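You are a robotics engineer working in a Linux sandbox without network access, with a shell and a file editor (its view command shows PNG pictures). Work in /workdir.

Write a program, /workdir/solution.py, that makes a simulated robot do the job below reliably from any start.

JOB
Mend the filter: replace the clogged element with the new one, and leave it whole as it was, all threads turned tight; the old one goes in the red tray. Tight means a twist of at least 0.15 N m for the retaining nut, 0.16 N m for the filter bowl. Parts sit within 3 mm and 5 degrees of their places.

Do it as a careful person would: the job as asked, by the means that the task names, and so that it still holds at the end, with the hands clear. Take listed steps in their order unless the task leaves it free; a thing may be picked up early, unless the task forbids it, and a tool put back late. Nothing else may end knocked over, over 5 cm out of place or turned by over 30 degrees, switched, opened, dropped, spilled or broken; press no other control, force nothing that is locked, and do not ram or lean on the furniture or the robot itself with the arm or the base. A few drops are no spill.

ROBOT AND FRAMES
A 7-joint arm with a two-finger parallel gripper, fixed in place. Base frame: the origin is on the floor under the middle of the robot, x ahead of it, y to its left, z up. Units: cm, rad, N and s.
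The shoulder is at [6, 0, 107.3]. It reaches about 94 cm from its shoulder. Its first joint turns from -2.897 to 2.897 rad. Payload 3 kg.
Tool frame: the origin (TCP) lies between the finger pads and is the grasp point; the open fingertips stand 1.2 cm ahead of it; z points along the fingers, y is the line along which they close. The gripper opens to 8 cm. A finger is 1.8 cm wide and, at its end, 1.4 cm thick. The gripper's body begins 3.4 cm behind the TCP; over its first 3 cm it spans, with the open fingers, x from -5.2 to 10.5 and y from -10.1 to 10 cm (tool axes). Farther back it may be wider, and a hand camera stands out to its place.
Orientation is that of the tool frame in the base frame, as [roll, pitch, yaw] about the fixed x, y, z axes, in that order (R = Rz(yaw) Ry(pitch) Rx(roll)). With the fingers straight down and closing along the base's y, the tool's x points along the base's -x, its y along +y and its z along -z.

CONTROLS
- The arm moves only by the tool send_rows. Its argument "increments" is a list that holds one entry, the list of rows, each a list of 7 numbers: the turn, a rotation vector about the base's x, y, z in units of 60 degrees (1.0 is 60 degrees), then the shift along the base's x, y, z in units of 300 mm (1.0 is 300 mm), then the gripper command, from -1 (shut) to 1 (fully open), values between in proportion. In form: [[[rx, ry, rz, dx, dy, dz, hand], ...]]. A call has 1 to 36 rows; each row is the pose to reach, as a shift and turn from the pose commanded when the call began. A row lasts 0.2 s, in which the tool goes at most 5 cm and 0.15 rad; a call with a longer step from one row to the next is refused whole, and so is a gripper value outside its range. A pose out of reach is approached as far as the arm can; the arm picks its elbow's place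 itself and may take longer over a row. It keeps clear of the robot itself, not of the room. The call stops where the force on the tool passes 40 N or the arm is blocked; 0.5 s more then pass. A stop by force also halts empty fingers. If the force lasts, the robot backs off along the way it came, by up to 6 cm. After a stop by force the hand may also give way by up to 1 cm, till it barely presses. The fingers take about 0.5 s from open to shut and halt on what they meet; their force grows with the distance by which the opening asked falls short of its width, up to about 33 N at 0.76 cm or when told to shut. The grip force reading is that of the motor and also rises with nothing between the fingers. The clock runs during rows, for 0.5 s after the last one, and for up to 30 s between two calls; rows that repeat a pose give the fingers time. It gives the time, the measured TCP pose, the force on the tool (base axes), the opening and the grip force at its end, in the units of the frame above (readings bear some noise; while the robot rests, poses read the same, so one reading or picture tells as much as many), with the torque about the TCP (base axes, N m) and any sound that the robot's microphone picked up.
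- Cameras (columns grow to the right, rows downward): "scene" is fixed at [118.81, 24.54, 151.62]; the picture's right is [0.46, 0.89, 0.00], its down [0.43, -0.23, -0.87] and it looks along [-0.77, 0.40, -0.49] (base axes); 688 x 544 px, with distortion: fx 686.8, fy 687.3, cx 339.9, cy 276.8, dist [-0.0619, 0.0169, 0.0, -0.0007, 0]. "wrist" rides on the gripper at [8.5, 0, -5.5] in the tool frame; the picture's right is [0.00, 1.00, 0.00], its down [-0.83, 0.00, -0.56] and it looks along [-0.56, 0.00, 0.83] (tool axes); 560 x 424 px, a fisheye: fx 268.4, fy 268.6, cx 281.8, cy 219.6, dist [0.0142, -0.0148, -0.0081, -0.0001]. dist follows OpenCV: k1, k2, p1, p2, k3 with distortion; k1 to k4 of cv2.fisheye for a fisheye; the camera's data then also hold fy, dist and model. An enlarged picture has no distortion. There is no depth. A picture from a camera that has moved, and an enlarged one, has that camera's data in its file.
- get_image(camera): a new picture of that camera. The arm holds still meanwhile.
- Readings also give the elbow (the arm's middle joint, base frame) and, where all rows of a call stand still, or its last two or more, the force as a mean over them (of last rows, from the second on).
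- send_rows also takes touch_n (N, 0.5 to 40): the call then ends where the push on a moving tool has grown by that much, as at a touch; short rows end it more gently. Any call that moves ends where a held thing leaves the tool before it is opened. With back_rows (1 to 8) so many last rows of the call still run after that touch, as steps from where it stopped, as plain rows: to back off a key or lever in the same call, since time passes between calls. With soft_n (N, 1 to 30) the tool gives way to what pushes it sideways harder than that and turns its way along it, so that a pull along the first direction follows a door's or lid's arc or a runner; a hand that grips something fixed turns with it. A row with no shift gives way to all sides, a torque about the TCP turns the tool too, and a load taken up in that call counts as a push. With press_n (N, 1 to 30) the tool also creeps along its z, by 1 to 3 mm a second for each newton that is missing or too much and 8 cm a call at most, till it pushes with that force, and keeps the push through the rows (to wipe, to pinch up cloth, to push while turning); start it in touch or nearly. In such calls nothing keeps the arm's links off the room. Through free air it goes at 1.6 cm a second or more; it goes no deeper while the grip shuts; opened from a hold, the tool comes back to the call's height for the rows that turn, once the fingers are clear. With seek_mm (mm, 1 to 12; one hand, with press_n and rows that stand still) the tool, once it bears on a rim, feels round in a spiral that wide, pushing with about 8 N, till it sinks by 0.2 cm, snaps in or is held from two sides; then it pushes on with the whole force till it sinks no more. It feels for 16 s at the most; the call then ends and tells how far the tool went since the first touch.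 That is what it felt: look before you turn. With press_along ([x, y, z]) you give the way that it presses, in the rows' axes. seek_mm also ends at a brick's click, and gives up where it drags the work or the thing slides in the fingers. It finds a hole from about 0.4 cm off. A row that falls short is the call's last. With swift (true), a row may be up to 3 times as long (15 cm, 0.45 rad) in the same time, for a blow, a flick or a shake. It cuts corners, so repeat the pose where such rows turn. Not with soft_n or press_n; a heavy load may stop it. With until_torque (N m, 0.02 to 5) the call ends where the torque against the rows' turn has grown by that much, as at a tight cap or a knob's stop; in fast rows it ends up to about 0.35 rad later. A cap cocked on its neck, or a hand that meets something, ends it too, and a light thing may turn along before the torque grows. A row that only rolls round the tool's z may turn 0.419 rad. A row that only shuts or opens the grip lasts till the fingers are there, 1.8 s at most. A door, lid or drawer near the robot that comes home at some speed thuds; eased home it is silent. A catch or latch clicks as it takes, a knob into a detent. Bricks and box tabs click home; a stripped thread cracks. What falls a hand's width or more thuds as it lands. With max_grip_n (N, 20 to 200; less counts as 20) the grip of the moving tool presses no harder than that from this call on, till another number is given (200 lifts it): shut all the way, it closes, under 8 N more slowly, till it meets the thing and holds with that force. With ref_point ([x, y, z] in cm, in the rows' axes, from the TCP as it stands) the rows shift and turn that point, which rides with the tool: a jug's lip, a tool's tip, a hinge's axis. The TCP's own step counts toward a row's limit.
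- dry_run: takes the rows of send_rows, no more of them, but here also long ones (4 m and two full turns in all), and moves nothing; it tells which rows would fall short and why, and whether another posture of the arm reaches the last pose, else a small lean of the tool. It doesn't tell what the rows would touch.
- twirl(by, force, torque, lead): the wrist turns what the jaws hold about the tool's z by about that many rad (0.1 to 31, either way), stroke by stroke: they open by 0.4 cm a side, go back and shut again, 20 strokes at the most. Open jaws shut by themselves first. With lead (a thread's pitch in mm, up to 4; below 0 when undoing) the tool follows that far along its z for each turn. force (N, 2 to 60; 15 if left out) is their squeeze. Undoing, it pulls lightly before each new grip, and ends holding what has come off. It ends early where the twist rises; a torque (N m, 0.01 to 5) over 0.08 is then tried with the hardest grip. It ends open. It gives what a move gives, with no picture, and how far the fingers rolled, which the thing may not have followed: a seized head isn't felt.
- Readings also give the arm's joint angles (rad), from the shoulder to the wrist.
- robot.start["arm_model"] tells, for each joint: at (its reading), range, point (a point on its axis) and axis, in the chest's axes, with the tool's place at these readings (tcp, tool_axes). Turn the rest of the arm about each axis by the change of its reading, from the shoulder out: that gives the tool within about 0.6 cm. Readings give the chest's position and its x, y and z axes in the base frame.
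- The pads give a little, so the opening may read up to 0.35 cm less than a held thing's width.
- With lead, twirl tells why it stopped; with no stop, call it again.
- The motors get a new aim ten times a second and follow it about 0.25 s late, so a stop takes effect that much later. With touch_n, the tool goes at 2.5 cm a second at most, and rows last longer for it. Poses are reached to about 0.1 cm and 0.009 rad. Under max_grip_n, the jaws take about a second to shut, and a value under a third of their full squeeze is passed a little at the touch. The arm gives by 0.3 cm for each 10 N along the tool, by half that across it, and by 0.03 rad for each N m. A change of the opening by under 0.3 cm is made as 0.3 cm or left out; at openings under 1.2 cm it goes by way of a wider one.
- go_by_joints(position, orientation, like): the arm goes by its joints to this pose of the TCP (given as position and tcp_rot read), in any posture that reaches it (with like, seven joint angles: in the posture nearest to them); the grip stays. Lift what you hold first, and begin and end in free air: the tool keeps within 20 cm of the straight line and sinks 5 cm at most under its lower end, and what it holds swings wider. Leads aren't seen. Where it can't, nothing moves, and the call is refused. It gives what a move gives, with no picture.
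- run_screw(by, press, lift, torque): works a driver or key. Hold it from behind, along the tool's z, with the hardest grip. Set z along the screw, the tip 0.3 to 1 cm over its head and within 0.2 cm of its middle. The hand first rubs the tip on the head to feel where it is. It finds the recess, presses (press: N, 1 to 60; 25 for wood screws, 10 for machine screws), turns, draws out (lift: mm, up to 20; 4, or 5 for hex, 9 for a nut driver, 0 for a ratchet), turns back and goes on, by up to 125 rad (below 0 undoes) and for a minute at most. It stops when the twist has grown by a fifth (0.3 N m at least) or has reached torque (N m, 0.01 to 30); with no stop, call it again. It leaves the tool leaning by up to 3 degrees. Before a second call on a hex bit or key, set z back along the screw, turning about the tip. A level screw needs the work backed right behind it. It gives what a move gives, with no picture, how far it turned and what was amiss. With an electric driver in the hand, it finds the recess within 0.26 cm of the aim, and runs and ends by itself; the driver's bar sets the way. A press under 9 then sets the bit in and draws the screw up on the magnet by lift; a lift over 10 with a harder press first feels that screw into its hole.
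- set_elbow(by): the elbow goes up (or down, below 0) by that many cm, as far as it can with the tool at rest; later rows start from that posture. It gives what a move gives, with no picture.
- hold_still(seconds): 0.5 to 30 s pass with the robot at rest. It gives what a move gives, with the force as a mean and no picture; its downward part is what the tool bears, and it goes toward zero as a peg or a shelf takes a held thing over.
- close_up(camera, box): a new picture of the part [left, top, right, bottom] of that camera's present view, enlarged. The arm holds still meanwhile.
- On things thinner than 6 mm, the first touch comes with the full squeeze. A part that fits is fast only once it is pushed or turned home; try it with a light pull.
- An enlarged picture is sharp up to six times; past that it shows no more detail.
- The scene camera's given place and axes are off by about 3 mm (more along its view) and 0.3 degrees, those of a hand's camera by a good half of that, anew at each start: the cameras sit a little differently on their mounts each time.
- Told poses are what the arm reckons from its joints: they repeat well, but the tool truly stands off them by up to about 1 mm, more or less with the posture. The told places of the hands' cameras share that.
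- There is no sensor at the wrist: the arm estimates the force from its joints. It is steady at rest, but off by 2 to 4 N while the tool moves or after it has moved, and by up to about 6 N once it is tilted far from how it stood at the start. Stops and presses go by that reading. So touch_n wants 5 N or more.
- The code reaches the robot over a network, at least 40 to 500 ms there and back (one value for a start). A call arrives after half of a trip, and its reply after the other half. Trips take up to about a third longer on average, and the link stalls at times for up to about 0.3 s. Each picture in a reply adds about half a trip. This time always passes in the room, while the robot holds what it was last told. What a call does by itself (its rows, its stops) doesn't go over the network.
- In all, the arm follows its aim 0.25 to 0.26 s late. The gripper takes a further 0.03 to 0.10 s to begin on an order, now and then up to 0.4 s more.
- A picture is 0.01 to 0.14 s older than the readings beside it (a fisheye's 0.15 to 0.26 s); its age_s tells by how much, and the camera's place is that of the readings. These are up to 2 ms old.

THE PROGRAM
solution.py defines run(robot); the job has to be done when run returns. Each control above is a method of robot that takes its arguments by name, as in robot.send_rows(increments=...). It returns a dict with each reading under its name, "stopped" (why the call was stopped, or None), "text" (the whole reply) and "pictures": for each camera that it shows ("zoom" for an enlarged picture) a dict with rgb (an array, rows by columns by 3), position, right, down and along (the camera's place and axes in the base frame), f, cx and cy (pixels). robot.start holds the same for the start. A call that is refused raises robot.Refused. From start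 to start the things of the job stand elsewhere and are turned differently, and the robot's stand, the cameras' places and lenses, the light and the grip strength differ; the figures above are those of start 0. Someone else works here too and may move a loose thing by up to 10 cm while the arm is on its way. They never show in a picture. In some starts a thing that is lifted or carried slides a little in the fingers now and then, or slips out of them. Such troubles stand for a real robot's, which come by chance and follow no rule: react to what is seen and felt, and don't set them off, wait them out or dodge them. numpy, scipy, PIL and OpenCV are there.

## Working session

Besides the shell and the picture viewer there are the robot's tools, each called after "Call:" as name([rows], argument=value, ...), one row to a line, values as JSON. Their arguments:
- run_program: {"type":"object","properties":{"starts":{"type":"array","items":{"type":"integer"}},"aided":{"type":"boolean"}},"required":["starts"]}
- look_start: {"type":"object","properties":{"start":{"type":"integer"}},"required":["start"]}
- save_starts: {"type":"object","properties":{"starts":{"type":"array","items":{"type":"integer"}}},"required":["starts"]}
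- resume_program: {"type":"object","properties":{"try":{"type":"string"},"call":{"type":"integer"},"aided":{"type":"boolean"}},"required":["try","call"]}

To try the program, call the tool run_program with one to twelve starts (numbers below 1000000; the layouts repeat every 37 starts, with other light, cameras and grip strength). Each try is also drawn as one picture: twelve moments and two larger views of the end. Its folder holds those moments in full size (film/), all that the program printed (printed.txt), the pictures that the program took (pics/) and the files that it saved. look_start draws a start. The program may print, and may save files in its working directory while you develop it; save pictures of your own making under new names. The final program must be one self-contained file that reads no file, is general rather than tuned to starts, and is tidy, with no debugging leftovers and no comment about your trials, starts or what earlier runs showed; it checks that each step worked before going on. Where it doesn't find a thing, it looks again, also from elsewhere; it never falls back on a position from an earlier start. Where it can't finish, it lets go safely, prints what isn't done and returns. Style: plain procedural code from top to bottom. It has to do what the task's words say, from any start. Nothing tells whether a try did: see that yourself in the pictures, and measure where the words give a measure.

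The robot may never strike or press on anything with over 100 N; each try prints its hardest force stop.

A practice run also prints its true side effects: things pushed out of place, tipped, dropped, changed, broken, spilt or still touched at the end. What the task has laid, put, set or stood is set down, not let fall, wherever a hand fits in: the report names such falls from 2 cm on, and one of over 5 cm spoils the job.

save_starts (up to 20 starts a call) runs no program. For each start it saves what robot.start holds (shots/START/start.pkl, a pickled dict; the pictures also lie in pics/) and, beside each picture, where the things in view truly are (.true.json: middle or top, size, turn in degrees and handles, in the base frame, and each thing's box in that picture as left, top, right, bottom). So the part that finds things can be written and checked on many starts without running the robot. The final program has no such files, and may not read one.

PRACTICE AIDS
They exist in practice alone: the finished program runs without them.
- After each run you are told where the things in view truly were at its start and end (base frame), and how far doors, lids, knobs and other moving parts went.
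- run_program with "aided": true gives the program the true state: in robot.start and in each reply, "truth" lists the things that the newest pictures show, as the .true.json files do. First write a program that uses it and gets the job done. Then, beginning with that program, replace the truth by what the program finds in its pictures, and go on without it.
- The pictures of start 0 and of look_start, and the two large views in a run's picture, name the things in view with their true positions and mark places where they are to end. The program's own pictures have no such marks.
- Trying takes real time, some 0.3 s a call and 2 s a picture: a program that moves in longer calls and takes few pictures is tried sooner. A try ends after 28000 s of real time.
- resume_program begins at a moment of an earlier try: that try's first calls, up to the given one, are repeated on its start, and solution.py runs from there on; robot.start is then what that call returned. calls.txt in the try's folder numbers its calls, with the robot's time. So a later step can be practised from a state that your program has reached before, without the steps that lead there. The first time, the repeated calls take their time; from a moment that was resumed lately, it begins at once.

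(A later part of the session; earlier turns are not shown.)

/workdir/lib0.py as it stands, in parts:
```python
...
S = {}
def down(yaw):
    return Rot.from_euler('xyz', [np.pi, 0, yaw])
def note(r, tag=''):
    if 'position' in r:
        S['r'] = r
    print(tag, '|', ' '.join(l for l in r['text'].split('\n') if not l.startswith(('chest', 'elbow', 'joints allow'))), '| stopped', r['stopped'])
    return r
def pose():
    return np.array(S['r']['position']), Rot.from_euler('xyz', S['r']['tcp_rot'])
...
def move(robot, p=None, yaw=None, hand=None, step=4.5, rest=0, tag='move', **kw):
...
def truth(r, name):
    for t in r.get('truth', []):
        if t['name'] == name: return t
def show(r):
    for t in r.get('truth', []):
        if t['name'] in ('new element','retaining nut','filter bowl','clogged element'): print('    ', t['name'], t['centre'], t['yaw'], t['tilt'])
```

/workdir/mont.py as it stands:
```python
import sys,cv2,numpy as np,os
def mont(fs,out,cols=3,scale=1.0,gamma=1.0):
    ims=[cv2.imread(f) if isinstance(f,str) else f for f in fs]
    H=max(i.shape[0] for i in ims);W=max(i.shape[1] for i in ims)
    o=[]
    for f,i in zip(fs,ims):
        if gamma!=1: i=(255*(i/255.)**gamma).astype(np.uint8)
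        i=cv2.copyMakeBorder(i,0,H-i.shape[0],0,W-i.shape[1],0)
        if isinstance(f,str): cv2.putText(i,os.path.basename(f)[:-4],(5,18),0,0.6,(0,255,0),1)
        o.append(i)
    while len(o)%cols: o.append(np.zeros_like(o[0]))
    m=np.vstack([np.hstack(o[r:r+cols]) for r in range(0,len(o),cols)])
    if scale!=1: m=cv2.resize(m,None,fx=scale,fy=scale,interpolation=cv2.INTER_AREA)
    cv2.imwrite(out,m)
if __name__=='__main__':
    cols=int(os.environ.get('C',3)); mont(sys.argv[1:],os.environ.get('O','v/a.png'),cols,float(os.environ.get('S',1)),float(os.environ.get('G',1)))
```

View /workdir/v/a.png

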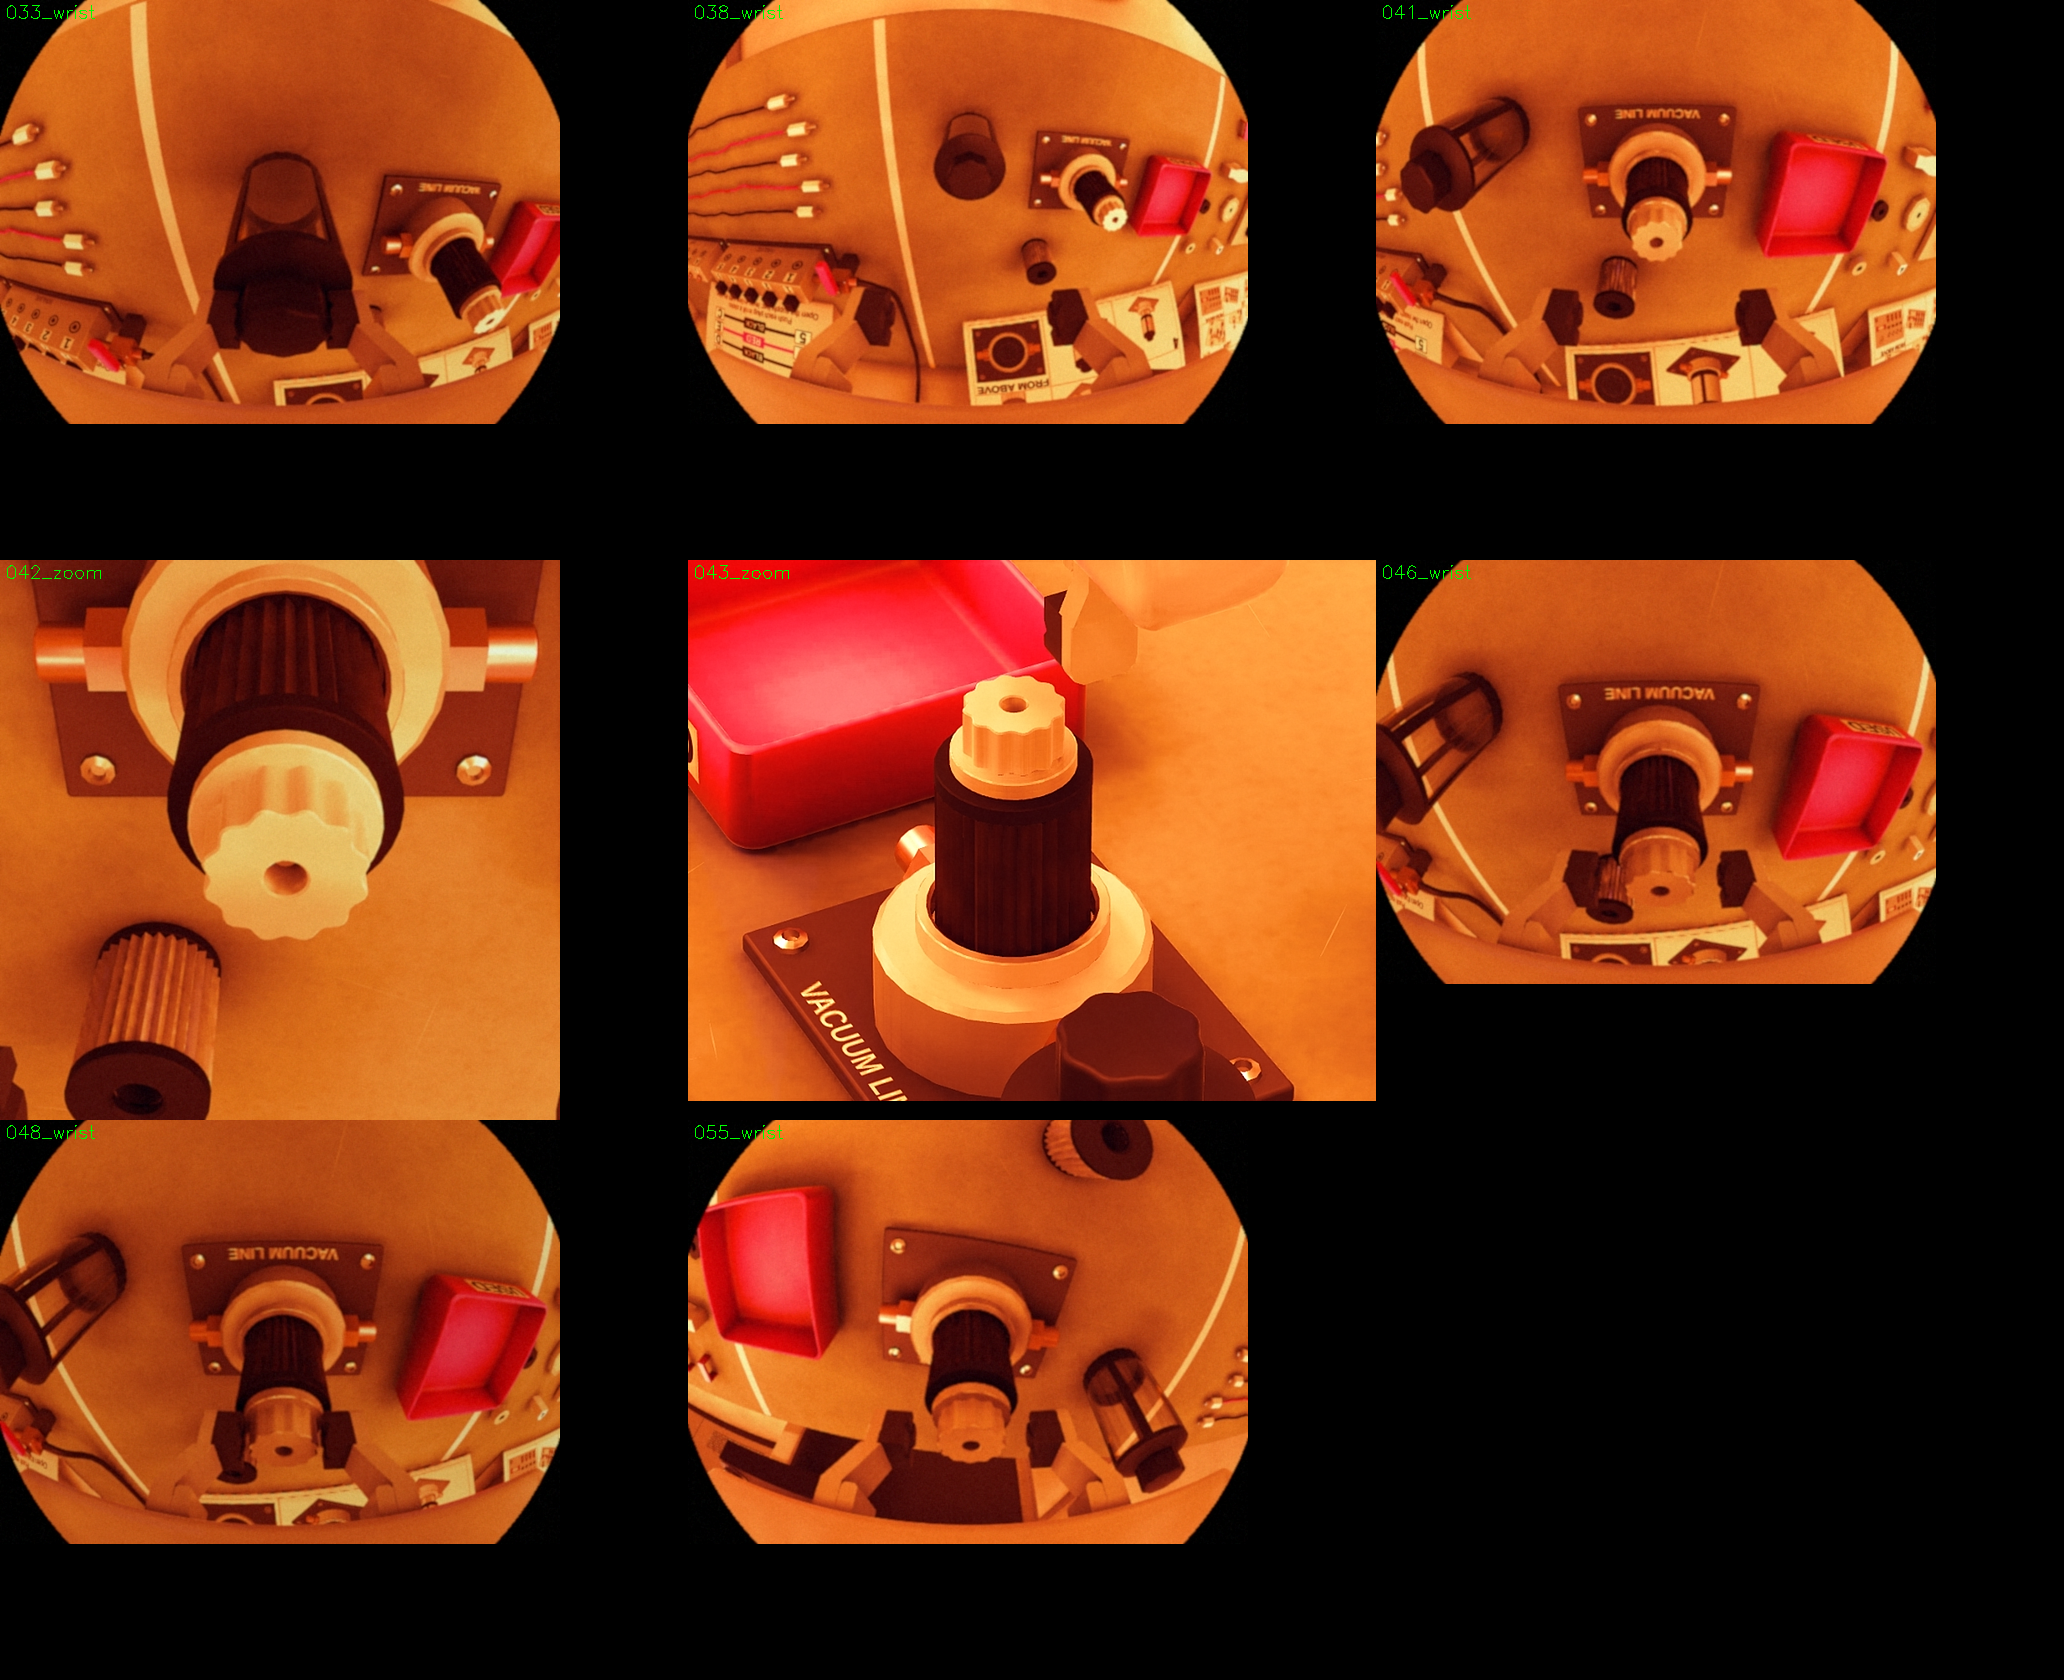

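```bash
cd /workdir; cat > body.py <<'EOF'
def run(robot):
    S['r'] = robot.start; S['hand'] = 0.2
    r = note(robot.hold_still(seconds=0.5))
    c = np.array([34.7, 68.0])
    yaw = -np.pi/2
    for k in range(4):
        r = note(robot.twirl(by=-30, force=30, lead=-1), 'twirl')
        show(robot.get_image(camera='scene'))
        if r['stopped']: break
    S['hand'] = -1
    robot.get_image(camera='wrist')
    p, R = pose()
    move(robot, p + [0,0,3], step=1, rest=2)
    show(robot.get_image(camera='wrist'))
    move(robot, [*c, 90], yaw)
    show(robot.get_image(camera='wrist'))
    robot.close_up(camera='wrist', box=[200,190,360,350])
    robot.close_up(camera='scene', box=[300,320,380,400])
    park = np.array([33, 57.])
    move(robot, [*park, 90])
    move(robot, [*park, 77])
    move(robot, [*park, 75], step=0.3, touch_n=6)
    show(robot.get_image(camera='wrist'))
    move(robot, hand=0.3, rest=3)
    move(robot, [*park, 81], step=3, rest=1)
    show(robot.get_image(camera='wrist'))
    move(robot, [*park, 90], step=3)
    move(robot, [*c, 90], step=3, hand=0.6)
    move(robot, [*c, 87], step=3, rest=1)
    robot.get_image(camera='wrist')
    robot.close_up(camera='wrist', box=[200,170,360,330])
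    move(robot, [*c, 81.2], step=1.5, rest=1)
    move(robot, hand=-1, rest=3)
    robot.get_image(camera='wrist')
    move(robot, [*c, 82.2], step=.3, rest=2)
    move(robot, [*c, 90], step=1, rest=2)
    show(robot.get_image(camera='wrist'))
    robot.close_up(camera='scene', box=[300,330,380,410])
    t = np.array([19.7, 70.])
    move(robot, [*t, 90], step=3, rest=2)
    show(robot.get_image(camera='wrist'))
EOF
cat lib0.py body.py > solution.py
```

```text
(no output)
```

Call:
resume_program(try="runs/007_start0", call=41, aided=true)

```text
start 0: the program ran to its end; ended at 178 s after 31 calls; force stops 2, the hardest at 46 N; side effects: element old is still touched; picture: runs/008_start0/film.png
truly, at the start (base frame, cm): new element middle [38.8, 79.9, 76.6], turned 54.0 degrees; retaining nut middle [34.7, 68.0, 83.3], turned 0.0 degrees; filter bowl middle [34.7, 68.0, 82.7], turned 0.0 degrees; clogged element middle [34.7, 68.0, 79.8], turned 0.0 degrees; red tray top [19.7, 70.0, 74.4], turned 180.0 degrees
truly, at the end (base frame, cm): new element middle [38.8, 79.9, 76.6], turned 54.0 degrees; retaining nut middle [34.7, 68.0, 83.3], turned 0.0 degrees; filter bowl middle [48.1, 64.0, 79.5], turned 0.0 degrees; clogged element middle [34.7, 68.0, 79.8], turned 0.0 degrees; red tray top [19.7, 70.0, 74.4], turned 180.0 degrees; waste tray middle [19.7, 70.0, 75.7], turned 0.0 degrees; clamp ring middle [9.0, 72.0, 74.4], turned 180.0 degrees; rotor nut middle [9.0, 80.0, 74.8], turned 0.0 degrees; long scan lens middle [3.5, 64.5, 75.3], turned 0.0 degrees; lens clip middle [4.5, 57.0, 74.9], turned 0.0 degrees; air supply lever middle [66.2, 79.0, 81.7], turned to 0.0 degrees (shut 0.0, open 90.0); hose plug middle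 [68.3, 69.2, 74.7], turned -88.0 degrees; leaflet middle [26.9, 102.7, 87.3], turned 11.0 degrees; hose plug middle [68.3, 61.4, 74.7], turned -88.0 degrees; polygon mirror middle [0.5, 72.0, 74.6], turned 0.0 degrees; beam sensor middle [0.5, 80.0, 75.5], turned 0.0 degrees
truly, parts that move: air supply lever turns from 0 (shut) to 90 (open) degrees: 0 at the start, 0 to 0 on the way, 0 at the end
.2, -0.1, 0.8] ft_torque: [-0.14, -0.28, -0.08] opening: 6.4 finger_force: 0.1 joint angles: [0.932, 0.855, 0.33, 1.344, -0.291, 0.991, -0.253] | stopped None
move | time_s: 171.4 position: [34.72, 67.97, 81.22] tcp_rot: [-3.138, -0.002, -1.571] force: [-0.3, -0.6, 1.2] ft_torque: [-0.05, -0.21, 0.13] opening: 6.4 finger_force: 0.0 joint angles: [0.949, 0.948, 0.304, 1.333, -0.319, 0.909, -0.239] | stopped None
move | time_s: 172.8 position: [34.73, 67.97, 81.21] tcp_rot: [-3.138, 0.0, -1.571] force: [-0.9, -0.4, 1.2] mean force: [-0.33, -0.55, 1.39] ft_torque: [-0.11, -0.59, -0.01] opening: 3.97 finger_force: 33.4 joint angles: [0.948, 0.946, 0.305, 1.335, -0.319, 0.906, -0.241] | stopped None
move | time_s: 174.8 position: [34.73, 67.96, 81.22] tcp_rot: [3.141, 0.0, -1.571] force: [4.3, 7.1, -16.7] mean force: [4.21, 7.18, -16.62] ft_torque: [0.0, -0.43, 0.16] opening: 3.97 finger_force: 32.6 joint angles: [0.944, 0.944, 0.309, 1.339, -0.318, 0.908, -0.243] | stopped None
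move | time_s: 176.1 position: [34.74, 67.71, 82.43] tcp_rot: [3.135, -0.009, -1.571] force: [0.0, 1.2, -2.5] ft_torque: [-0.02, -0.44, -0.14] opening: 3.9 finger_force: 31.8 joint angles: [0.937, 0.923, 0.314, 1.344, -0.307, 0.934, -0.25] stops so far: 1, the hardest at 40 N stopped in row 4: the force on the tool passed its limit at 40 N (the readings are from after the stop); the commanded pose is now the measured one | stopped stopped in row 4: the force on the tool passed its limit at 40 N (the readings are from after the stop); the commanded pose is now the measured one
     new element [38.8, 79.9, 76.6] 54.0 0
     retaining nut [34.7, 68.0, 83.3] 0.0 0
     filter bowl [48.1, 64.0, 79.5] 0.0 0
     clogged element [34.7, 68.0, 79.8] 0.0 0
move | time_s: 177.6 position: [34.7, 67.63, 82.61] tcp_rot: [-3.14, -0.004, -1.583] force: [2.6, 2.9, -4.1] ft_torque: [0.0, -0.09, 0.02] opening: 3.9 finger_force: 31.8 joint angles: [0.939, 0.911, 0.311, 1.36, -0.312, 0.92, -0.232] stops so far: 2, the hardest at 46 N stopped in row 2: the force on the tool passed its limit at 46 N (the readings are from after the stop); the commanded pose is now the measured one | stopped stopped in row 2: the force on the tool passed its limit at 46 N (the readings are from after the stop); the commanded pose is now the measured one
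     new element [38.8, 79.9, 76.6] 54.0 0
     retaining nut [34.7, 68.0, 83.3] 0.0 0
     filter bowl [48.1, 64.0, 79.5] 0.0 0
     clogged element [34.7, 68.0, 79.8] 0.0 0
```

```bash
cd /workdir; cut -c1-330 runs/008_start0/printed.txt | head -40; sed -n 36,50p runs/008_start0/calls.txt
```

```text
 | time_s: 150.8 position: [34.61, 68.0, 86.25] tcp_rot: [-3.141, -0.009, -1.573] force: [-0.6, -1.0, 1.4] mean force: [-0.59, -1.01, 1.43] ft_torque: [-0.03, -0.28, 0.18] opening: 0.0 finger_force: 24.9 joint angles: [0.949, 0.864, 0.307, 1.342, -0.284, 0.986, -0.255] | stopped None
twirl | time_s: 153.0 position: [34.61, 68.0, 86.25] tcp_rot: [-3.141, -0.009, -1.573] force: [-0.6, -1.0, 1.4] mean force: [-0.59, -0.99, 1.43] ft_torque: [-0.05, -0.3, 0.17] opening: 0.0 finger_force: 24.5 joint angles: [0.949, 0.864, 0.307, 1.342, -0.284, 0.986, -0.255] fingers rolled: 0.0 strokes: 0 stopped: the jaws are shu
     new element [38.8, 79.9, 76.6] 54.0 0
     retaining nut [34.7, 68.0, 83.3] 0.0 0
     filter bowl [48.1, 64.0, 79.5] 0.0 0
     clogged element [34.7, 68.0, 79.8] 0.0 0
move | time_s: 154.9 position: [34.63, 67.99, 89.2] tcp_rot: [3.138, 0.004, -1.572] force: [-0.8, -0.5, 0.3] mean force: [-0.86, -0.42, 0.44] ft_torque: [0.03, -0.14, 0.08] opening: 0.0 finger_force: 24.8 joint angles: [0.937, 0.815, 0.323, 1.351, -0.269, 1.016, -0.264] | stopped None
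     new element [38.8, 79.9, 76.6] 54.0 0
     retaining nut [34.7, 68.0, 83.3] 0.0 0
     filter bowl [48.1, 64.0, 79.5] 0.0 0
     clogged element [34.7, 68.0, 79.8] 0.0 0
move | time_s: 155.9 position: [34.75, 67.96, 90.04] tcp_rot: [-3.136, 0.0, -1.572] force: [-0.9, -0.3, 0.7] ft_torque: [-0.03, -0.28, 0.04] opening: 0.0 finger_force: 24.6 joint angles: [0.939, 0.805, 0.321, 1.347, -0.272, 1.033, -0.262] | stopped None
     new element [38.8, 79.9, 76.6] 54.0 0
     retaining nut [34.7, 68.0, 83.3] 0.0 0
     filter bowl [48.1, 64.0, 79.5] 0.0 0
     clogged element [34.7, 68.0, 79.8] 0.0 0
move | time_s: 158.4 position: [32.93, 57.17, 89.99] tcp_rot: [3.136, -0.002, -1.57] force: [-0.8, -1.6, -0.4] ft_torque: [0.04, -0.21, 0.11] opening: 0.0 finger_force: 24.6 joint angles: [0.792, 0.489, 0.363, 1.89, -0.227, 0.806, -0.295] | stopped None
move | time_s: 160.4 position: [33.06, 56.86, 76.99] tcp_rot: [3.136, 0.0, -1.572] force: [-0.9, -0.6, 0.6] ft_torque: [-0.08, -0.26, 0.13] opening: 0.0 finger_force: 24.1 joint angles: [0.848, 0.738, 0.279, 1.862, -0.333, 0.59, -0.23] | stopped None
move | time_s: 162.6 position: [33.02, 56.95, 75.25] tcp_rot: [-3.134, 0.001, -1.572] force: [-0.7, -0.9, 1.4] ft_torque: [0.0, -0.12, 0.15] opening: 0.0 finger_force: 24.6 joint angles: [0.867, 0.775, 0.258, 1.85, -0.354, 0.557, -0.211] stopped in row 7: the force on the tool changed by as much as was asked; the commanded pose 
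     new element [38.8, 79.9, 76.6] 54.0 0
     retaining nut [34.7, 68.0, 83.3] 0.0 0
     filter bowl [48.1, 64.0, 79.5] 0.0 0
     clogged element [34.7, 68.0, 79.8] 0.0 0
move | time_s: 164.2 position: [33.02, 56.94, 75.26] tcp_rot: [3.138, 0.002, -1.571] force: [-0.4, -0.4, 0.9] mean force: [-0.66, -0.51, 1.21] ft_torque: [-0.06, -0.2, 0.04] opening: 5.18 finger_force: 0.1 joint angles: [0.859, 0.777, 0.267, 1.847, -0.347, 0.564, -0.222] | stopped None
move | time_s: 165.4 position: [32.91, 57.0, 81.0] tcp_rot: [-3.138, -0.001, -1.571] force: [-1.0, -1.3, -0.5] ft_torque: [0.08, -0.22, -0.06] opening: 5.18 finger_force: 0.1 joint angles: [0.834, 0.654, 0.305, 1.885, -0.316, 0.649, -0.236] | stopped None
     new element [38.8, 79.9, 76.6] 54.0 0
     retaining nut [34.7, 68.0, 83.3] 0.0 0
     filter bowl [48.1, 64.0, 79.5] 0.0 0
     clogged element [34.7, 68.0, 79.8] 0.0 0
move | time_s: 167.0 position: [33.07, 56.99, 90.0] tcp_rot: [-3.138, -0.001, -1.571] force: [-0.1, -0.4, 0.4] ft_torque: [0.02, -0.09, -0.05] opening: 5.18 finger_force: 0.0 joint angles: [0.787, 0.485, 0.368, 1.895, -0.243, 0.803, -0.286] | stopped None
move | time_s: 168.4 position: [34.72, 67.96, 89.96] tcp_rot: [3.136, -0.002, -1.571] force: [0.1, -1.0, 0.8] ft_torque: [0.02, -0.19, -0.02] opening: 6.4 finger_force: 0.0 joint angles: [0.925, 0.812, 0.34, 1.34, -0.281, 1.038, -0.26] | stopped None
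move | time_s: 169.4 position: [34.67, 68.1, 86.99] tcp_rot: [3.138, 0.002, -1.571] force: [0.2, -0.1, 0.8] ft_torque: [-0.14, -0.28, -0.08] opening: 6.4 finger_force: 0.1 joint angles: [0.932, 0.855, 0.33, 1.344, -0.291, 0.991, -0.253] | stopped None
move | time_s: 171.4 position: [34.72, 67.97, 81.22] tcp_rot: [-3.138, -0.002, -1.571] force: [-0.3, -0.6, 1.2] ft_torque: [-0.05, -0.21, 0.13] opening: 6.4 finger_force: 0.0 joint angles: [0.949, 0.948, 0.304, 1.333, -0.319, 0.909, -0.239] | stopped None
move | time_s: 172.8 position: [34.73, 67.97, 81.21] tcp_rot: [-3.138, 0.0, -1.571] force: [-0.9, -0.4, 1.2] mean force: [-0.33, -0.55, 1.39] ft_torque: [-0.11, -0.59, -0.01] opening: 3.97 finger_force: 33.4 joint angles: [0.948, 0.946, 0.305, 1.335, -0.319, 0.906, -0.241] | stopped None
move | time_s: 174.8 position: [34.73, 67.96, 81.22] tcp_rot: [3.141, 0.0, -1.571] force: [4.3, 7.1, -16.7] mean force: [4.21, 7.18, -16.62] ft_torque: [0.0, -0.43, 0.16] opening: 3.97 finger_force: 32.6 joint angles: [0.944, 0.944, 0.309, 1.339, -0.318, 0.908, -0.243] | stopped None
move | time_s: 176.1 position: [34.74, 67.71, 82.43] tcp_rot: [3.135, -0.009, -1.571] force: [0.0, 1.2, -2.5] ft_torque: [-0.02, -0.44, -0.14] opening: 3.9 finger_force: 31.8 joint angles: [0.937, 0.923, 0.314, 1.344, -0.307, 0.934, -0.25] stops so far: 1, the hardest at 40 N stopped in row 4: the force on the tool passed its li
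     new element [38.8, 79.9, 76.6] 54.0 0
     retaining nut [34.7, 68.0, 83.3] 0.0 0
     filter bowl [48.1, 64.0, 79.5] 0.0 0
     clogged element [34.7, 68.0, 79.8] 0.0 0
36 143.3 s get_image
37 145.2 s send_rows
38 145.3 s get_image
39 147.4 s twirl
40 147.6 s get_image
41 149.7 s twirl
42 150.8 s hold_still
43 153.0 s twirl
44 153.1 s get_image
45 153.3 s get_image
46 154.9 s send_rows
47 155.1 s get_image
48 155.9 s send_rows
49 156.1 s get_image
50 156.2 s close_up
```

```bash
cd /workdir; cat >> lib0.py <<'EOF'
def settle(robot, p, yaw, tol=0.035, n=5):
    for k in range(n):
        q, R = pose()
        e = np.linalg.norm((down(yaw) * R.inv()).as_rotvec())
        if np.linalg.norm(q - p) < tol and e < 0.005: break
        move(robot, p, yaw, rest=1, tag='  settle')
def see(robot, name, cam='wrist'):
    r = robot.get_image(camera=cam); show(r)
    return np.array(truth(r, name)['centre'])
EOF
cat > body.py <<'EOF'
def undo(robot, lead):
    for k in range(6):
        r = note(robot.twirl(by=-30, force=30, lead=-lead), 'twirl')
        show(robot.get_image(camera='scene'))
        if r['stopped']: break
    assert 'come off' in r['stopped']
    S['hand'] = -1
def run(robot):
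    S['r'] = robot.start; S['hand'] = 1
    c = np.array(truth(robot.start, 'filter bowl')['centre'])[:2]
    yaw = -np.pi/2
    move(robot, [*c, 100], yaw)
    move(robot, [*c, 87.6], yaw, step=2.5, hand=0.4)
    settle(robot, [*c, 87.6], yaw)
    undo(robot, 2)
    p, R = pose()
    move(robot, p + [0,0,10], step=1.5)
    pb = np.array([49, 62.])
    move(robot, [*pb, 98.7], yaw, step=3)
    move(robot, [*pb, 85.3], yaw, step=3)
    move(robot, [*pb, 83.8], step=0.3, touch_n=6)
    move(robot, hand=0.5, rest=1)
    move(robot, [*pb, 97], step=3)
    move(robot, [*c, 97], step=3)
    move(robot, [*c, 84.0], yaw, step=2.5, hand=0.3)
    settle(robot, [*c, 84.0], yaw)
    undo(robot, 1)
    robot.get_image(camera='wrist')
    p, R = pose()
    move(robot, p + [0,0,3], step=1, rest=2)
    show(robot.get_image(camera='wrist'))
    move(robot, [*c, 90], yaw)
    show(robot.get_image(camera='wrist'))
    robot.close_up(camera='wrist', box=[200,190,360,350])
    robot.close_up(camera='scene', box=[300,320,380,400])
    park = np.array([33, 57.])
    move(robot, [*park, 90])
    move(robot, [*park, 77])
    move(robot, [*park, 75], step=0.3, touch_n=6)
    show(robot.get_image(camera='wrist'))
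    move(robot, hand=0.3, rest=1)
    move(robot, [*park, 81], step=3, rest=1)
    show(robot.get_image(camera='wrist'))
    move(robot, [*park, 90], step=3)
    move(robot, [*c, 90], step=3, hand=0.6)
    move(robot, [*c, 87], step=3, rest=1)
    robot.get_image(camera='wrist')
    robot.close_up(camera='wrist', box=[200,170,360,330])
    move(robot, [*c, 81.2], yaw, step=1.5, rest=1)
    settle(robot, [*c, 81.2], yaw)
    move(robot, hand=-1, rest=1)
    robot.get_image(camera='wrist')
    move(robot, [*c, 82.2], step=.3, rest=2)
    move(robot, [*c, 90], step=1, rest=2)
    show(robot.get_image(camera='wrist'))
    robot.close_up(camera='scene', box=[300,330,380,410])
    t = np.array([19.7, 70.])
    move(robot, [*t, 90], step=3, rest=2)
    show(robot.get_image(camera='wrist'))
    move(robot, [*t, 79.3], np.pi/2*0, step=3, rest=2)
    move(robot, [*t, 77.5], step=0.3, touch_n=6)
    move(robot, hand=0.4, rest=1)
    move(robot, [*t, 92], step=3)
    show(robot.get_image(camera='wrist'))
    move(robot, [*c, 90], yaw, step=3, rest=2)
    robot.get_image(camera='wrist')
    robot.close_up(camera='wrist', box=[200,130,360,290])
    robot.close_up(camera='scene', box=[300,330,380,410])
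EOF
sed -i 's/np.pi\/2\*0, step=3/np.pi, step=3/' body.py
sed -i 's/    move(robot, \[\*t, 90\], step=3, rest=2)/    move(robot, [*t, 90], np.pi, step=3, rest=2)/' body.py
cat lib0.py body.py > solution.py
```

```text
(no output)
```

Call:
run_program(starts=[0], aided=true)

```text
start 0: the program ran to its end; ended at 352 s after 73 calls; force stops 0; side effects: none; picture: runs/009_start0/film.png
truly, at the start (base frame, cm): new element middle [38.8, 79.9, 76.6], turned 54.0 degrees; retaining nut middle [34.7, 68.0, 83.3], turned 0.0 degrees; filter bowl middle [34.7, 68.0, 82.7], turned 0.0 degrees; clogged element middle [34.7, 68.0, 79.8], turned 0.0 degrees; red tray top [19.7, 70.0, 74.4], turned 180.0 degrees
truly, at the end (base frame, cm): new element middle [38.8, 79.9, 76.6], turned 54.0 degrees; retaining nut middle [33.1, 57.0, 74.9], turned -19.0 degrees; filter bowl middle [48.9, 62.0, 79.5], turned -179.0 degrees; clogged element middle [34.7, 68.0, 79.8], turned 1.0 degrees; red tray top [19.7, 70.0, 74.4], turned 180.0 degrees; waste tray middle [19.7, 70.0, 75.7], turned 0.0 degrees; clamp ring middle [9.0, 72.0, 74.4], turned 180.0 degrees; rotor nut middle [9.0, 80.0, 74.8], turned 0.0 degrees; air supply lever middle [66.2, 79.0, 81.7], turned to 0.0 degrees (shut 0.0, open 90.0); long scan lens middle [3.5, 64.5, 75.3], turned 0.0 degrees; lens clip middle [4.5, 57.0, 74.9], turned 0.0 degrees; leaflet middle [26.9, 102.7, 87.3], turned 11.0 degrees; hose plug middle [68.3, 69.2, 74.7], turned -88.0 degrees; hose plug middle [68.3, 61.4, 74.7], turned -88.0 degrees; polygon mirror middle [0.5, 72.0, 74.6], turned 0.0 degrees; beam sensor middle [0.5, 80.0, 75.5], turned 0.0 degrees
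truly, parts that move: air supply lever turns from 0 (shut) to 90 (open) degrees: 0 at the start, 0 to 0 on the way, 0 at the end
5] mean force: [-0.43, -0.2, -0.48] ft_torque: [-0.17, -0.25, 0.03] opening: 0.0 finger_force: 18.9 joint angles: [0.949, 0.81, 0.312, 1.333, -0.269, 1.047, -0.26] stopped in row 10: the held thing left the tool; the commanded pose is now the measured one | stopped stopped in row 10: the held thing left the tool; the commanded pose is now the measured one
     new element [38.8, 79.9, 76.6] 54.0 0
     retaining nut [33.1, 57.0, 74.9] -19.0 0
     filter bowl [48.9, 62.0, 79.5] -179.0 0
     clogged element [34.7, 68.0, 79.8] 1.0 0
move | time_s: 341.2 position: [19.72, 69.96, 89.94] tcp_rot: [3.14, 0.002, -3.142] force: [-0.3, 0.1, 0.0] mean force: [-0.26, 0.21, -0.15] ft_torque: [0.05, -0.1, 0.0] opening: 0.0 finger_force: 25.7 joint angles: [1.312, 0.693, 0.082, 1.504, -0.066, 0.946, 1.414] | stopped None
     new element [38.8, 79.9, 76.6] 54.0 0
     retaining nut [33.1, 57.0, 74.9] -19.0 0
     filter bowl [48.9, 62.0, 79.5] -179.0 0
     clogged element [34.7, 68.0, 79.8] 1.0 0
move | time_s: 343.2 position: [19.67, 70.01, 79.35] tcp_rot: [3.14, 0.002, -3.142] force: [0.6, 0.6, 0.9] mean force: [0.55, 0.76, 0.69] ft_torque: [-0.11, -0.06, -0.05] opening: 0.0 finger_force: 25.8 joint angles: [1.319, 0.873, 0.073, 1.484, -0.08, 0.785, 1.422] | stopped None
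move | time_s: 345.2 position: [19.66, 70.0, 77.52] tcp_rot: [3.14, 0.002, -3.142] force: [0.2, 0.4, 0.0] ft_torque: [-0.09, -0.07, 0.11] opening: 0.0 finger_force: 25.6 joint angles: [1.319, 0.909, 0.072, 1.471, -0.082, 0.763, 1.422] | stopped None
move | time_s: 346.2 position: [19.68, 70.03, 77.54] tcp_rot: [-3.136, -0.002, 3.142] force: [-0.3, 0.1, 0.3] ft_torque: [-0.04, -0.08, 0.0] opening: 5.57 finger_force: 0.0 joint angles: [1.319, 0.913, 0.073, 1.461, -0.08, 0.777, 1.421] | stopped None
move | time_s: 348.0 position: [19.7, 69.96, 92.01] tcp_rot: [3.136, -0.005, -3.141] force: [0.4, 0.3, 0.1] ft_torque: [-0.02, -0.05, -0.13] opening: 5.57 finger_force: 0.0 joint angles: [1.3, 0.663, 0.094, 1.499, -0.063, 0.979, 1.41] | stopped None
     new element [38.8, 79.9, 76.6] 54.0 0
     retaining nut [33.1, 57.0, 74.9] -19.0 0
     filter bowl [48.9, 62.0, 79.5] -179.0 0
     clogged element [34.7, 68.0, 79.8] 1.0 0
move | time_s: 351.6 position: [34.78, 68.02, 89.93] tcp_rot: [-3.138, 0.0, -1.572] force: [-0.6, -0.2, 0.1] mean force: [-0.19, -0.03, 0.09] ft_torque: [-0.04, -0.11, -0.02] opening: 5.57 finger_force: 0.1 joint angles: [0.935, 0.81, 0.326, 1.342, -0.278, 1.033, -0.26] | stopped None
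```

```bash
cd /workdir; R=$(ls -d runs/* | tail -1); echo $R; sed 's/joint angles: \[[^]]*\]//' $R/printed.txt | grep -v "new element" | cut -c1-260 | head -70; python3 mont.py $(ls $R/pics/*wrist.png $R/pics/*zoom.png | tail -16)  ; C=4 S=0.75 python3 mont.py $(ls $R/pics/*wrist.png $R/pics/*zoom.png | tail -16)
```

```text
runs/009_start0
move | time_s: 3.0 position: [34.63, 67.99, 100.08] tcp_rot: [3.14, -0.002, -1.571] force: [-0.6, -0.3, 0.9] ft_torque: [-0.11, -0.24, 0.05] opening: 8.0 finger_force: 0.0  | stopped None
move | time_s: 4.6 position: [34.68, 67.98, 87.6] tcp_rot: [-3.14, 0.005, -1.573] force: [-1.5, -0.4, 1.1] ft_torque: [0.07, -0.19, 0.11] opening: 5.6 finger_force: 0.1  | stopped None
  settle | time_s: 5.6 position: [34.73, 67.97, 87.52] tcp_rot: [3.138, -0.003, -1.573] force: [-1.4, -0.3, 0.2] ft_torque: [-0.06, -0.18, 0.07] opening: 5.6 finger_force: 0.0  | stopped None
  settle | time_s: 6.6 position: [34.76, 68.07, 87.61] tcp_rot: [-3.14, 0.005, -1.564] force: [-0.8, -0.9, 0.1] ft_torque: [0.0, -0.16, 0.0] opening: 5.6 finger_force: 0.1  | stopped None
  settle | time_s: 7.7 position: [34.65, 67.99, 87.57] tcp_rot: [-3.136, -0.009, -1.573] force: [-0.5, -0.5, 0.1] ft_torque: [0.03, -0.12, 0.01] opening: 5.6 finger_force: 0.1  | stopped None
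  settle | time_s: 8.7 position: [34.68, 68.0, 87.62] tcp_rot: [-3.14, 0.004, -1.572] force: [-1.0, -1.0, 0.9] ft_torque: [0.01, -0.17, 0.09] opening: 5.6 finger_force: 0.1  | stopped None
twirl | time_s: 81.8 position: [34.72, 68.01, 88.24] tcp_rot: [3.133, 0.003, 1.763] force: [-0.5, -0.6, 0.8] mean force: [-0.52, -0.58, 0.8] ft_torque: [0.06, -0.05, 0.0] opening: 5.09 finger_force: 0.1  fingers rolled: -15.9 strokes: 7 | stopped None
     retaining nut [34.7, 68.0, 83.3] 0.0 0
     filter bowl [34.7, 68.0, 83.2] -168.0 0
     clogged element [34.7, 68.0, 79.8] 0.0 0
twirl | time_s: 98.8 position: [34.71, 68.01, 88.81] tcp_rot: [3.138, 0.004, 1.764] force: [-0.8, -0.3, -0.3] ft_torque: [0.03, -0.21, -0.15] opening: 3.3 finger_force: 32.4  fingers rolled: -3.142 strokes: 2 stopped: it has come off its thread and is still he
     retaining nut [34.7, 68.0, 83.3] 0.0 0
     filter bowl [34.7, 68.0, 83.8] 12.0 0
     clogged element [34.7, 68.0, 79.8] 0.0 0
move | time_s: 101.2 position: [34.66, 68.0, 98.85] tcp_rot: [3.138, 0.004, 1.764] force: [-0.2, -0.5, -0.3] ft_torque: [0.09, -0.07, -0.05] opening: 3.3 finger_force: 33.1  | stopped None
move | time_s: 105.8 position: [46.61, 63.06, 98.75] tcp_rot: [-3.14, -0.002, -1.009] force: [-1.0, 0.1, -0.1] ft_torque: [-0.03, -0.14, -0.02] opening: 3.3 finger_force: 33.0  | stopped None
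move | time_s: 107.3 position: [49.06, 61.97, 98.69] tcp_rot: [-3.138, -0.003, -1.57] force: [-0.1, -1.2, 0.0] ft_torque: [0.11, -0.01, -0.09] opening: 3.3 finger_force: 33.4  | stopped None
move | time_s: 109.1 position: [48.99, 62.03, 85.31] tcp_rot: [3.14, 0.0, -1.571] force: [-0.9, -0.6, -0.7] ft_torque: [0.07, -0.28, 0.08] opening: 3.3 finger_force: 33.1  | stopped None
move | time_s: 110.8 position: [48.96, 62.03, 84.56] tcp_rot: [3.14, 0.0, -1.571] force: [-1.4, -0.8, 1.5] ft_torque: [0.08, -0.28, 0.28] opening: 3.3 finger_force: 33.0  stopped in row 6: the force on the tool changed by as much as was asked; the commanded po
move | time_s: 111.8 position: [48.97, 62.03, 84.56] tcp_rot: [3.14, 0.0, -1.571] force: [-1.2, -0.7, 1.3] ft_torque: [0.08, -0.26, 0.27] opening: 5.98 finger_force: 0.0  | stopped None
move | time_s: 113.4 position: [48.95, 61.91, 96.97] tcp_rot: [3.14, -0.002, -1.571] force: [-0.3, 0.3, -0.6] ft_torque: [0.02, -0.3, -0.09] opening: 5.98 finger_force: 0.1  | stopped None
move | time_s: 115.2 position: [34.77, 68.03, 97.05] tcp_rot: [-3.136, 0.004, -1.576] force: [0.2, 0.0, 0.9] ft_torque: [-0.06, -0.1, 0.02] opening: 5.98 finger_force: 0.0  | stopped None
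move | time_s: 117.0 position: [34.65, 68.07, 84.03] tcp_rot: [3.142, -0.004, -1.576] force: [-0.5, -0.4, 1.3] ft_torque: [-0.07, -0.12, 0.13] opening: 5.18 finger_force: 0.1  | stopped None
  settle | time_s: 118.1 position: [34.73, 68.01, 83.99] tcp_rot: [3.141, -0.004, -1.567] force: [-0.5, -0.5, 0.4] ft_torque: [-0.11, -0.16, 0.05] opening: 5.18 finger_force: 0.1  | stopped None
  settle | time_s: 119.1 position: [34.69, 67.94, 83.91] tcp_rot: [3.136, 0.009, -1.567] force: [-0.5, -0.2, 0.8] ft_torque: [-0.09, -0.18, 0.08] opening: 5.18 finger_force: 0.0  | stopped None
  settle | time_s: 120.1 position: [34.74, 68.03, 84.02] tcp_rot: [-3.142, -0.004, -1.576] force: [-0.3, -0.9, 1.0] ft_torque: [0.15, -0.06, 0.07] opening: 5.18 finger_force: 0.1  | stopped None
  settle | time_s: 121.1 position: [34.69, 68.01, 84.04] tcp_rot: [-3.138, 0.005, -1.567] force: [-0.4, -1.3, 1.2] ft_torque: [0.13, -0.04, 0.07] opening: 5.18 finger_force: 0.1  | stopped None
  settle | time_s: 122.1 position: [34.69, 67.98, 83.99] tcp_rot: [3.141, -0.004, -1.565] force: [-0.6, -1.4, 1.3] ft_torque: [0.11, -0.06, 0.05] opening: 5.18 finger_force: 0.1  | stopped None
twirl | time_s: 186.2 position: [34.72, 67.99, 84.2] tcp_rot: [3.124, 0.005, 1.747] force: [0.3, -0.5, 1.3] mean force: [0.3, -0.57, 1.38] ft_torque: [0.05, 0.01, -0.06] opening: 4.74 finger_force: 0.1  fingers rolled: -15.882 strokes: 6 | stopped None
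     retaining nut [34.7, 68.0, 83.5] 172.0 0
     filter bowl [48.9, 62.0, 79.5] -179.0 0
     clogged element [34.7, 68.0, 79.8] 0.0 0
twirl | time_s: 259.1 position: [34.71, 68.01, 84.4] tcp_rot: [3.14, -0.004, 1.768] force: [-0.6, -0.2, 0.4] mean force: [-0.62, -0.22, 0.42] ft_torque: [-0.06, -0.28, 0.05] opening: 4.54 finger_force: 0.0  fingers rolled: -15.708 strokes: 6 | stopped None
     retaining nut [34.7, 68.0, 83.8] -7.0 0
     filter bowl [48.9, 62.0, 79.5] -179.0 0
     clogged element [34.7, 68.0, 79.8] 0.0 0
twirl | time_s: 303.9 position: [34.72, 67.94, 85.07] tcp_rot: [-3.135, 0.0, 1.772] force: [0.5, -0.6, -0.8] ft_torque: [0.06, -0.2, 0.01] opening: 2.94 finger_force: 33.5  fingers rolled: -9.425 strokes: 4 stopped: it has come off its thread and is still held
     retaining nut [34.7, 68.0, 84.5] 173.0 0
     filter bowl [48.9, 62.0, 79.5] -179.0 0
     clogged element [34.7, 68.0, 79.8] 0.0 0
move | time_s: 305.9 position: [34.71, 67.93, 88.09] tcp_rot: [-3.135, 0.0, 1.772] force: [-0.5, -0.4, -0.2] mean force: [-0.65, -0.49, -0.08] ft_torque: [-0.02, -0.11, -0.18] opening: 2.94 finger_force: 32.9  | stopped None
     retaining nut [34.7, 68.0, 87.5] 173.0 0
     filter bowl [48.9, 62.0, 79.5] -179.0 0
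     clogged element [34.7, 68.0, 79.8] 0.0 0
move | time_s: 310.7 position: [34.77, 67.96, 89.7] tcp_rot: [3.133, 0.0, -1.002] force: [-0.4, 1.7, -0.1] ft_torque: [-0.22, -0.1, -0.02] opening: 2.94 finger_force: 32.5  | stopped None
move | time_s: 312.2 position: [34.69, 68.02, 89.98] tcp_rot: [-3.14, 0.002, -1.574] force: [-0.5, 0.0, 0.1] ft_torque: [-0.02, -0.17, -0.02] opening: 2.94 finger_force: 33.2  | stopped None
     retaining nut [34.7, 68.0, 89.4] -19.0 0
     filter bowl [48.9, 62.0, 79.5] -179.0 0
     clogged element [34.7, 68.0, 79.8] 0.0 0
move | time_s: 313.9 position: [32.94, 56.94, 89.88] tcp_rot: [3.141, 0.002, -1.574] force: [-1.1, 1.3, 0.1] ft_torque: [-0.16, -0.19, 0.06] opening: 2.94 finger_force: 33.0  | stopped None
move | time_s: 315.3 position: [32.99, 57.05, 77.05] tcp_rot: [-3.14, 0.002, -1.574] force: [-1.1, 0.5, 0.3] ft_torque: [-0.17, -0.22, 0.14] opening: 2.94 finger_force: 33.1  | stopped None
move | time_s: 317.4 position: [33.09, 57.07, 75.52] tcp_rot: [3.138, -0.007, -1.574] force: [-1.6, -0.2, 1.4] ft_torque: [-0.04, -0.51, 0.07] opening: 2.94 finger_force: 33.0  stopped in row 7: the force on the tool changed by as much as was asked; the comman
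     retaining nut [33.1, 57.0, 74.9] -19.0 0
     filter bowl [48.9, 62.0, 79.5] -179.0 0
     clogged element [34.7, 68.0, 79.8] 0.0 0
move | time_s: 318.6 position: [33.09, 57.07, 75.53] tcp_rot: [-3.14, 0.002, -1.574] force: [-1.2, 0.3, 0.7] ft_torque: [-0.09, -0.41, 0.08] opening: 5.25 finger_force: 0.0  | stopped None
move | time_s: 319.8 position: [32.93, 57.01, 80.95] tcp_rot: [-3.14, 0.002, -1.574] force: [-0.6, 0.0, -0.6] ft_torque: [-0.04, -0.19, 0.06] opening: 5.25 finger_force: 0.1  | stopped None
     retaining nut [33.1, 57.0, 74.9] -19.0 0
     filter bowl [48.9, 62.0, 79.5] -179.0 0
     clogged element [34.7, 68.0, 79.8] 0.0 0
move | time_s: 321.4 position: [33.05, 56.93, 90.05] tcp_rot: [-3.14, 0.002, -1.574] force: [-0.2, 0.6, 0.0] ft_torque: [-0.09, -0.19, -0.07] opening: 5.25 finger_force: 0.0  | stopped None
move | time_s: 322.8 position: [34.66, 68.01, 90.0] tcp_rot: [3.138, -0.007, -1.574] force: [-0.8, -0.2, 0.2] ft_torque: [-0.07, -0.33, -0.06] opening: 6.46 finger_force: 0.0  | stopped None
move | time_s: 324.1 position: [34.69, 68.01, 86.93] tcp_rot: [-3.14, 0.004, -1.574] force: [-0.8, 0.4, 0.2] ft_torque: [-0.23, -0.18, 0.04] opening: 6.46 finger_force: 0.0  | stopped None
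move | time_s: 326.0 position: [34.74, 67.94, 81.27] tcp_rot: [3.141, 0.0, -1.576] force: [-0.1, -0.5, -0.1] ft_torque: [-0.06, -0.14, 0.05] opening: 6.46 finger_force: 0.2  | stopped None
  settle | time_s: 327.0 position: [34.67, 68.08, 81.15] tcp_rot: [3.142, 0.0, -1.567] force: [-0.4, -0.4, 0.4] ft_torque: [-0.07, -0.28, 0.16] opening: 6.46 finger_force: 0.0  | stopped None
  settle | time_s: 328.1 position: [34.74, 67.93, 81.26] tcp_rot: [-3.141, 0.0, -1.576] force: [-0.7, -0.4, 0.5] ft_torque: [-0.06, -0.28, 0.11] opening: 6.46 finger_force: 0.1  | stopped None
  settle | time_s: 329.1 position: [34.68, 68.08, 81.16] tcp_rot: [3.141, 0.0, -1.567] force: [-0.7, -0.8, 0.6] ft_torque: [-0.06, -0.24, 0.17] opening: 6.46 finger_force: 0.0  | stopped None
  settle | time_s: 330.1 position: [34.73, 67.98, 81.25] tcp_rot: [3.141, 0.001, -1.567] force: [-0.6, -1.1, 0.5] ft_torque: [0.04, -0.23, 0.1] opening: 6.46 finger_force: 0.1  | stopped None
  settle | time_s: 331.1 position: [34.64, 68.02, 81.14] tcp_rot: [-3.142, 0.0, -1.576] force: [-0.6, -1.0, 0.5] ft_torque: [0.11, -0.3, 0.09] opening: 6.46 finger_force: 0.1  | stopped None
move | time_s: 332.8 position: [34.65, 68.02, 81.15] tcp_rot: [-3.142, 0.002, -1.576] force: [-0.7, -0.9, 0.5] ft_torque: [0.09, -0.34, 0.09] opening: 3.97 finger_force: 33.0  | stopped None
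```

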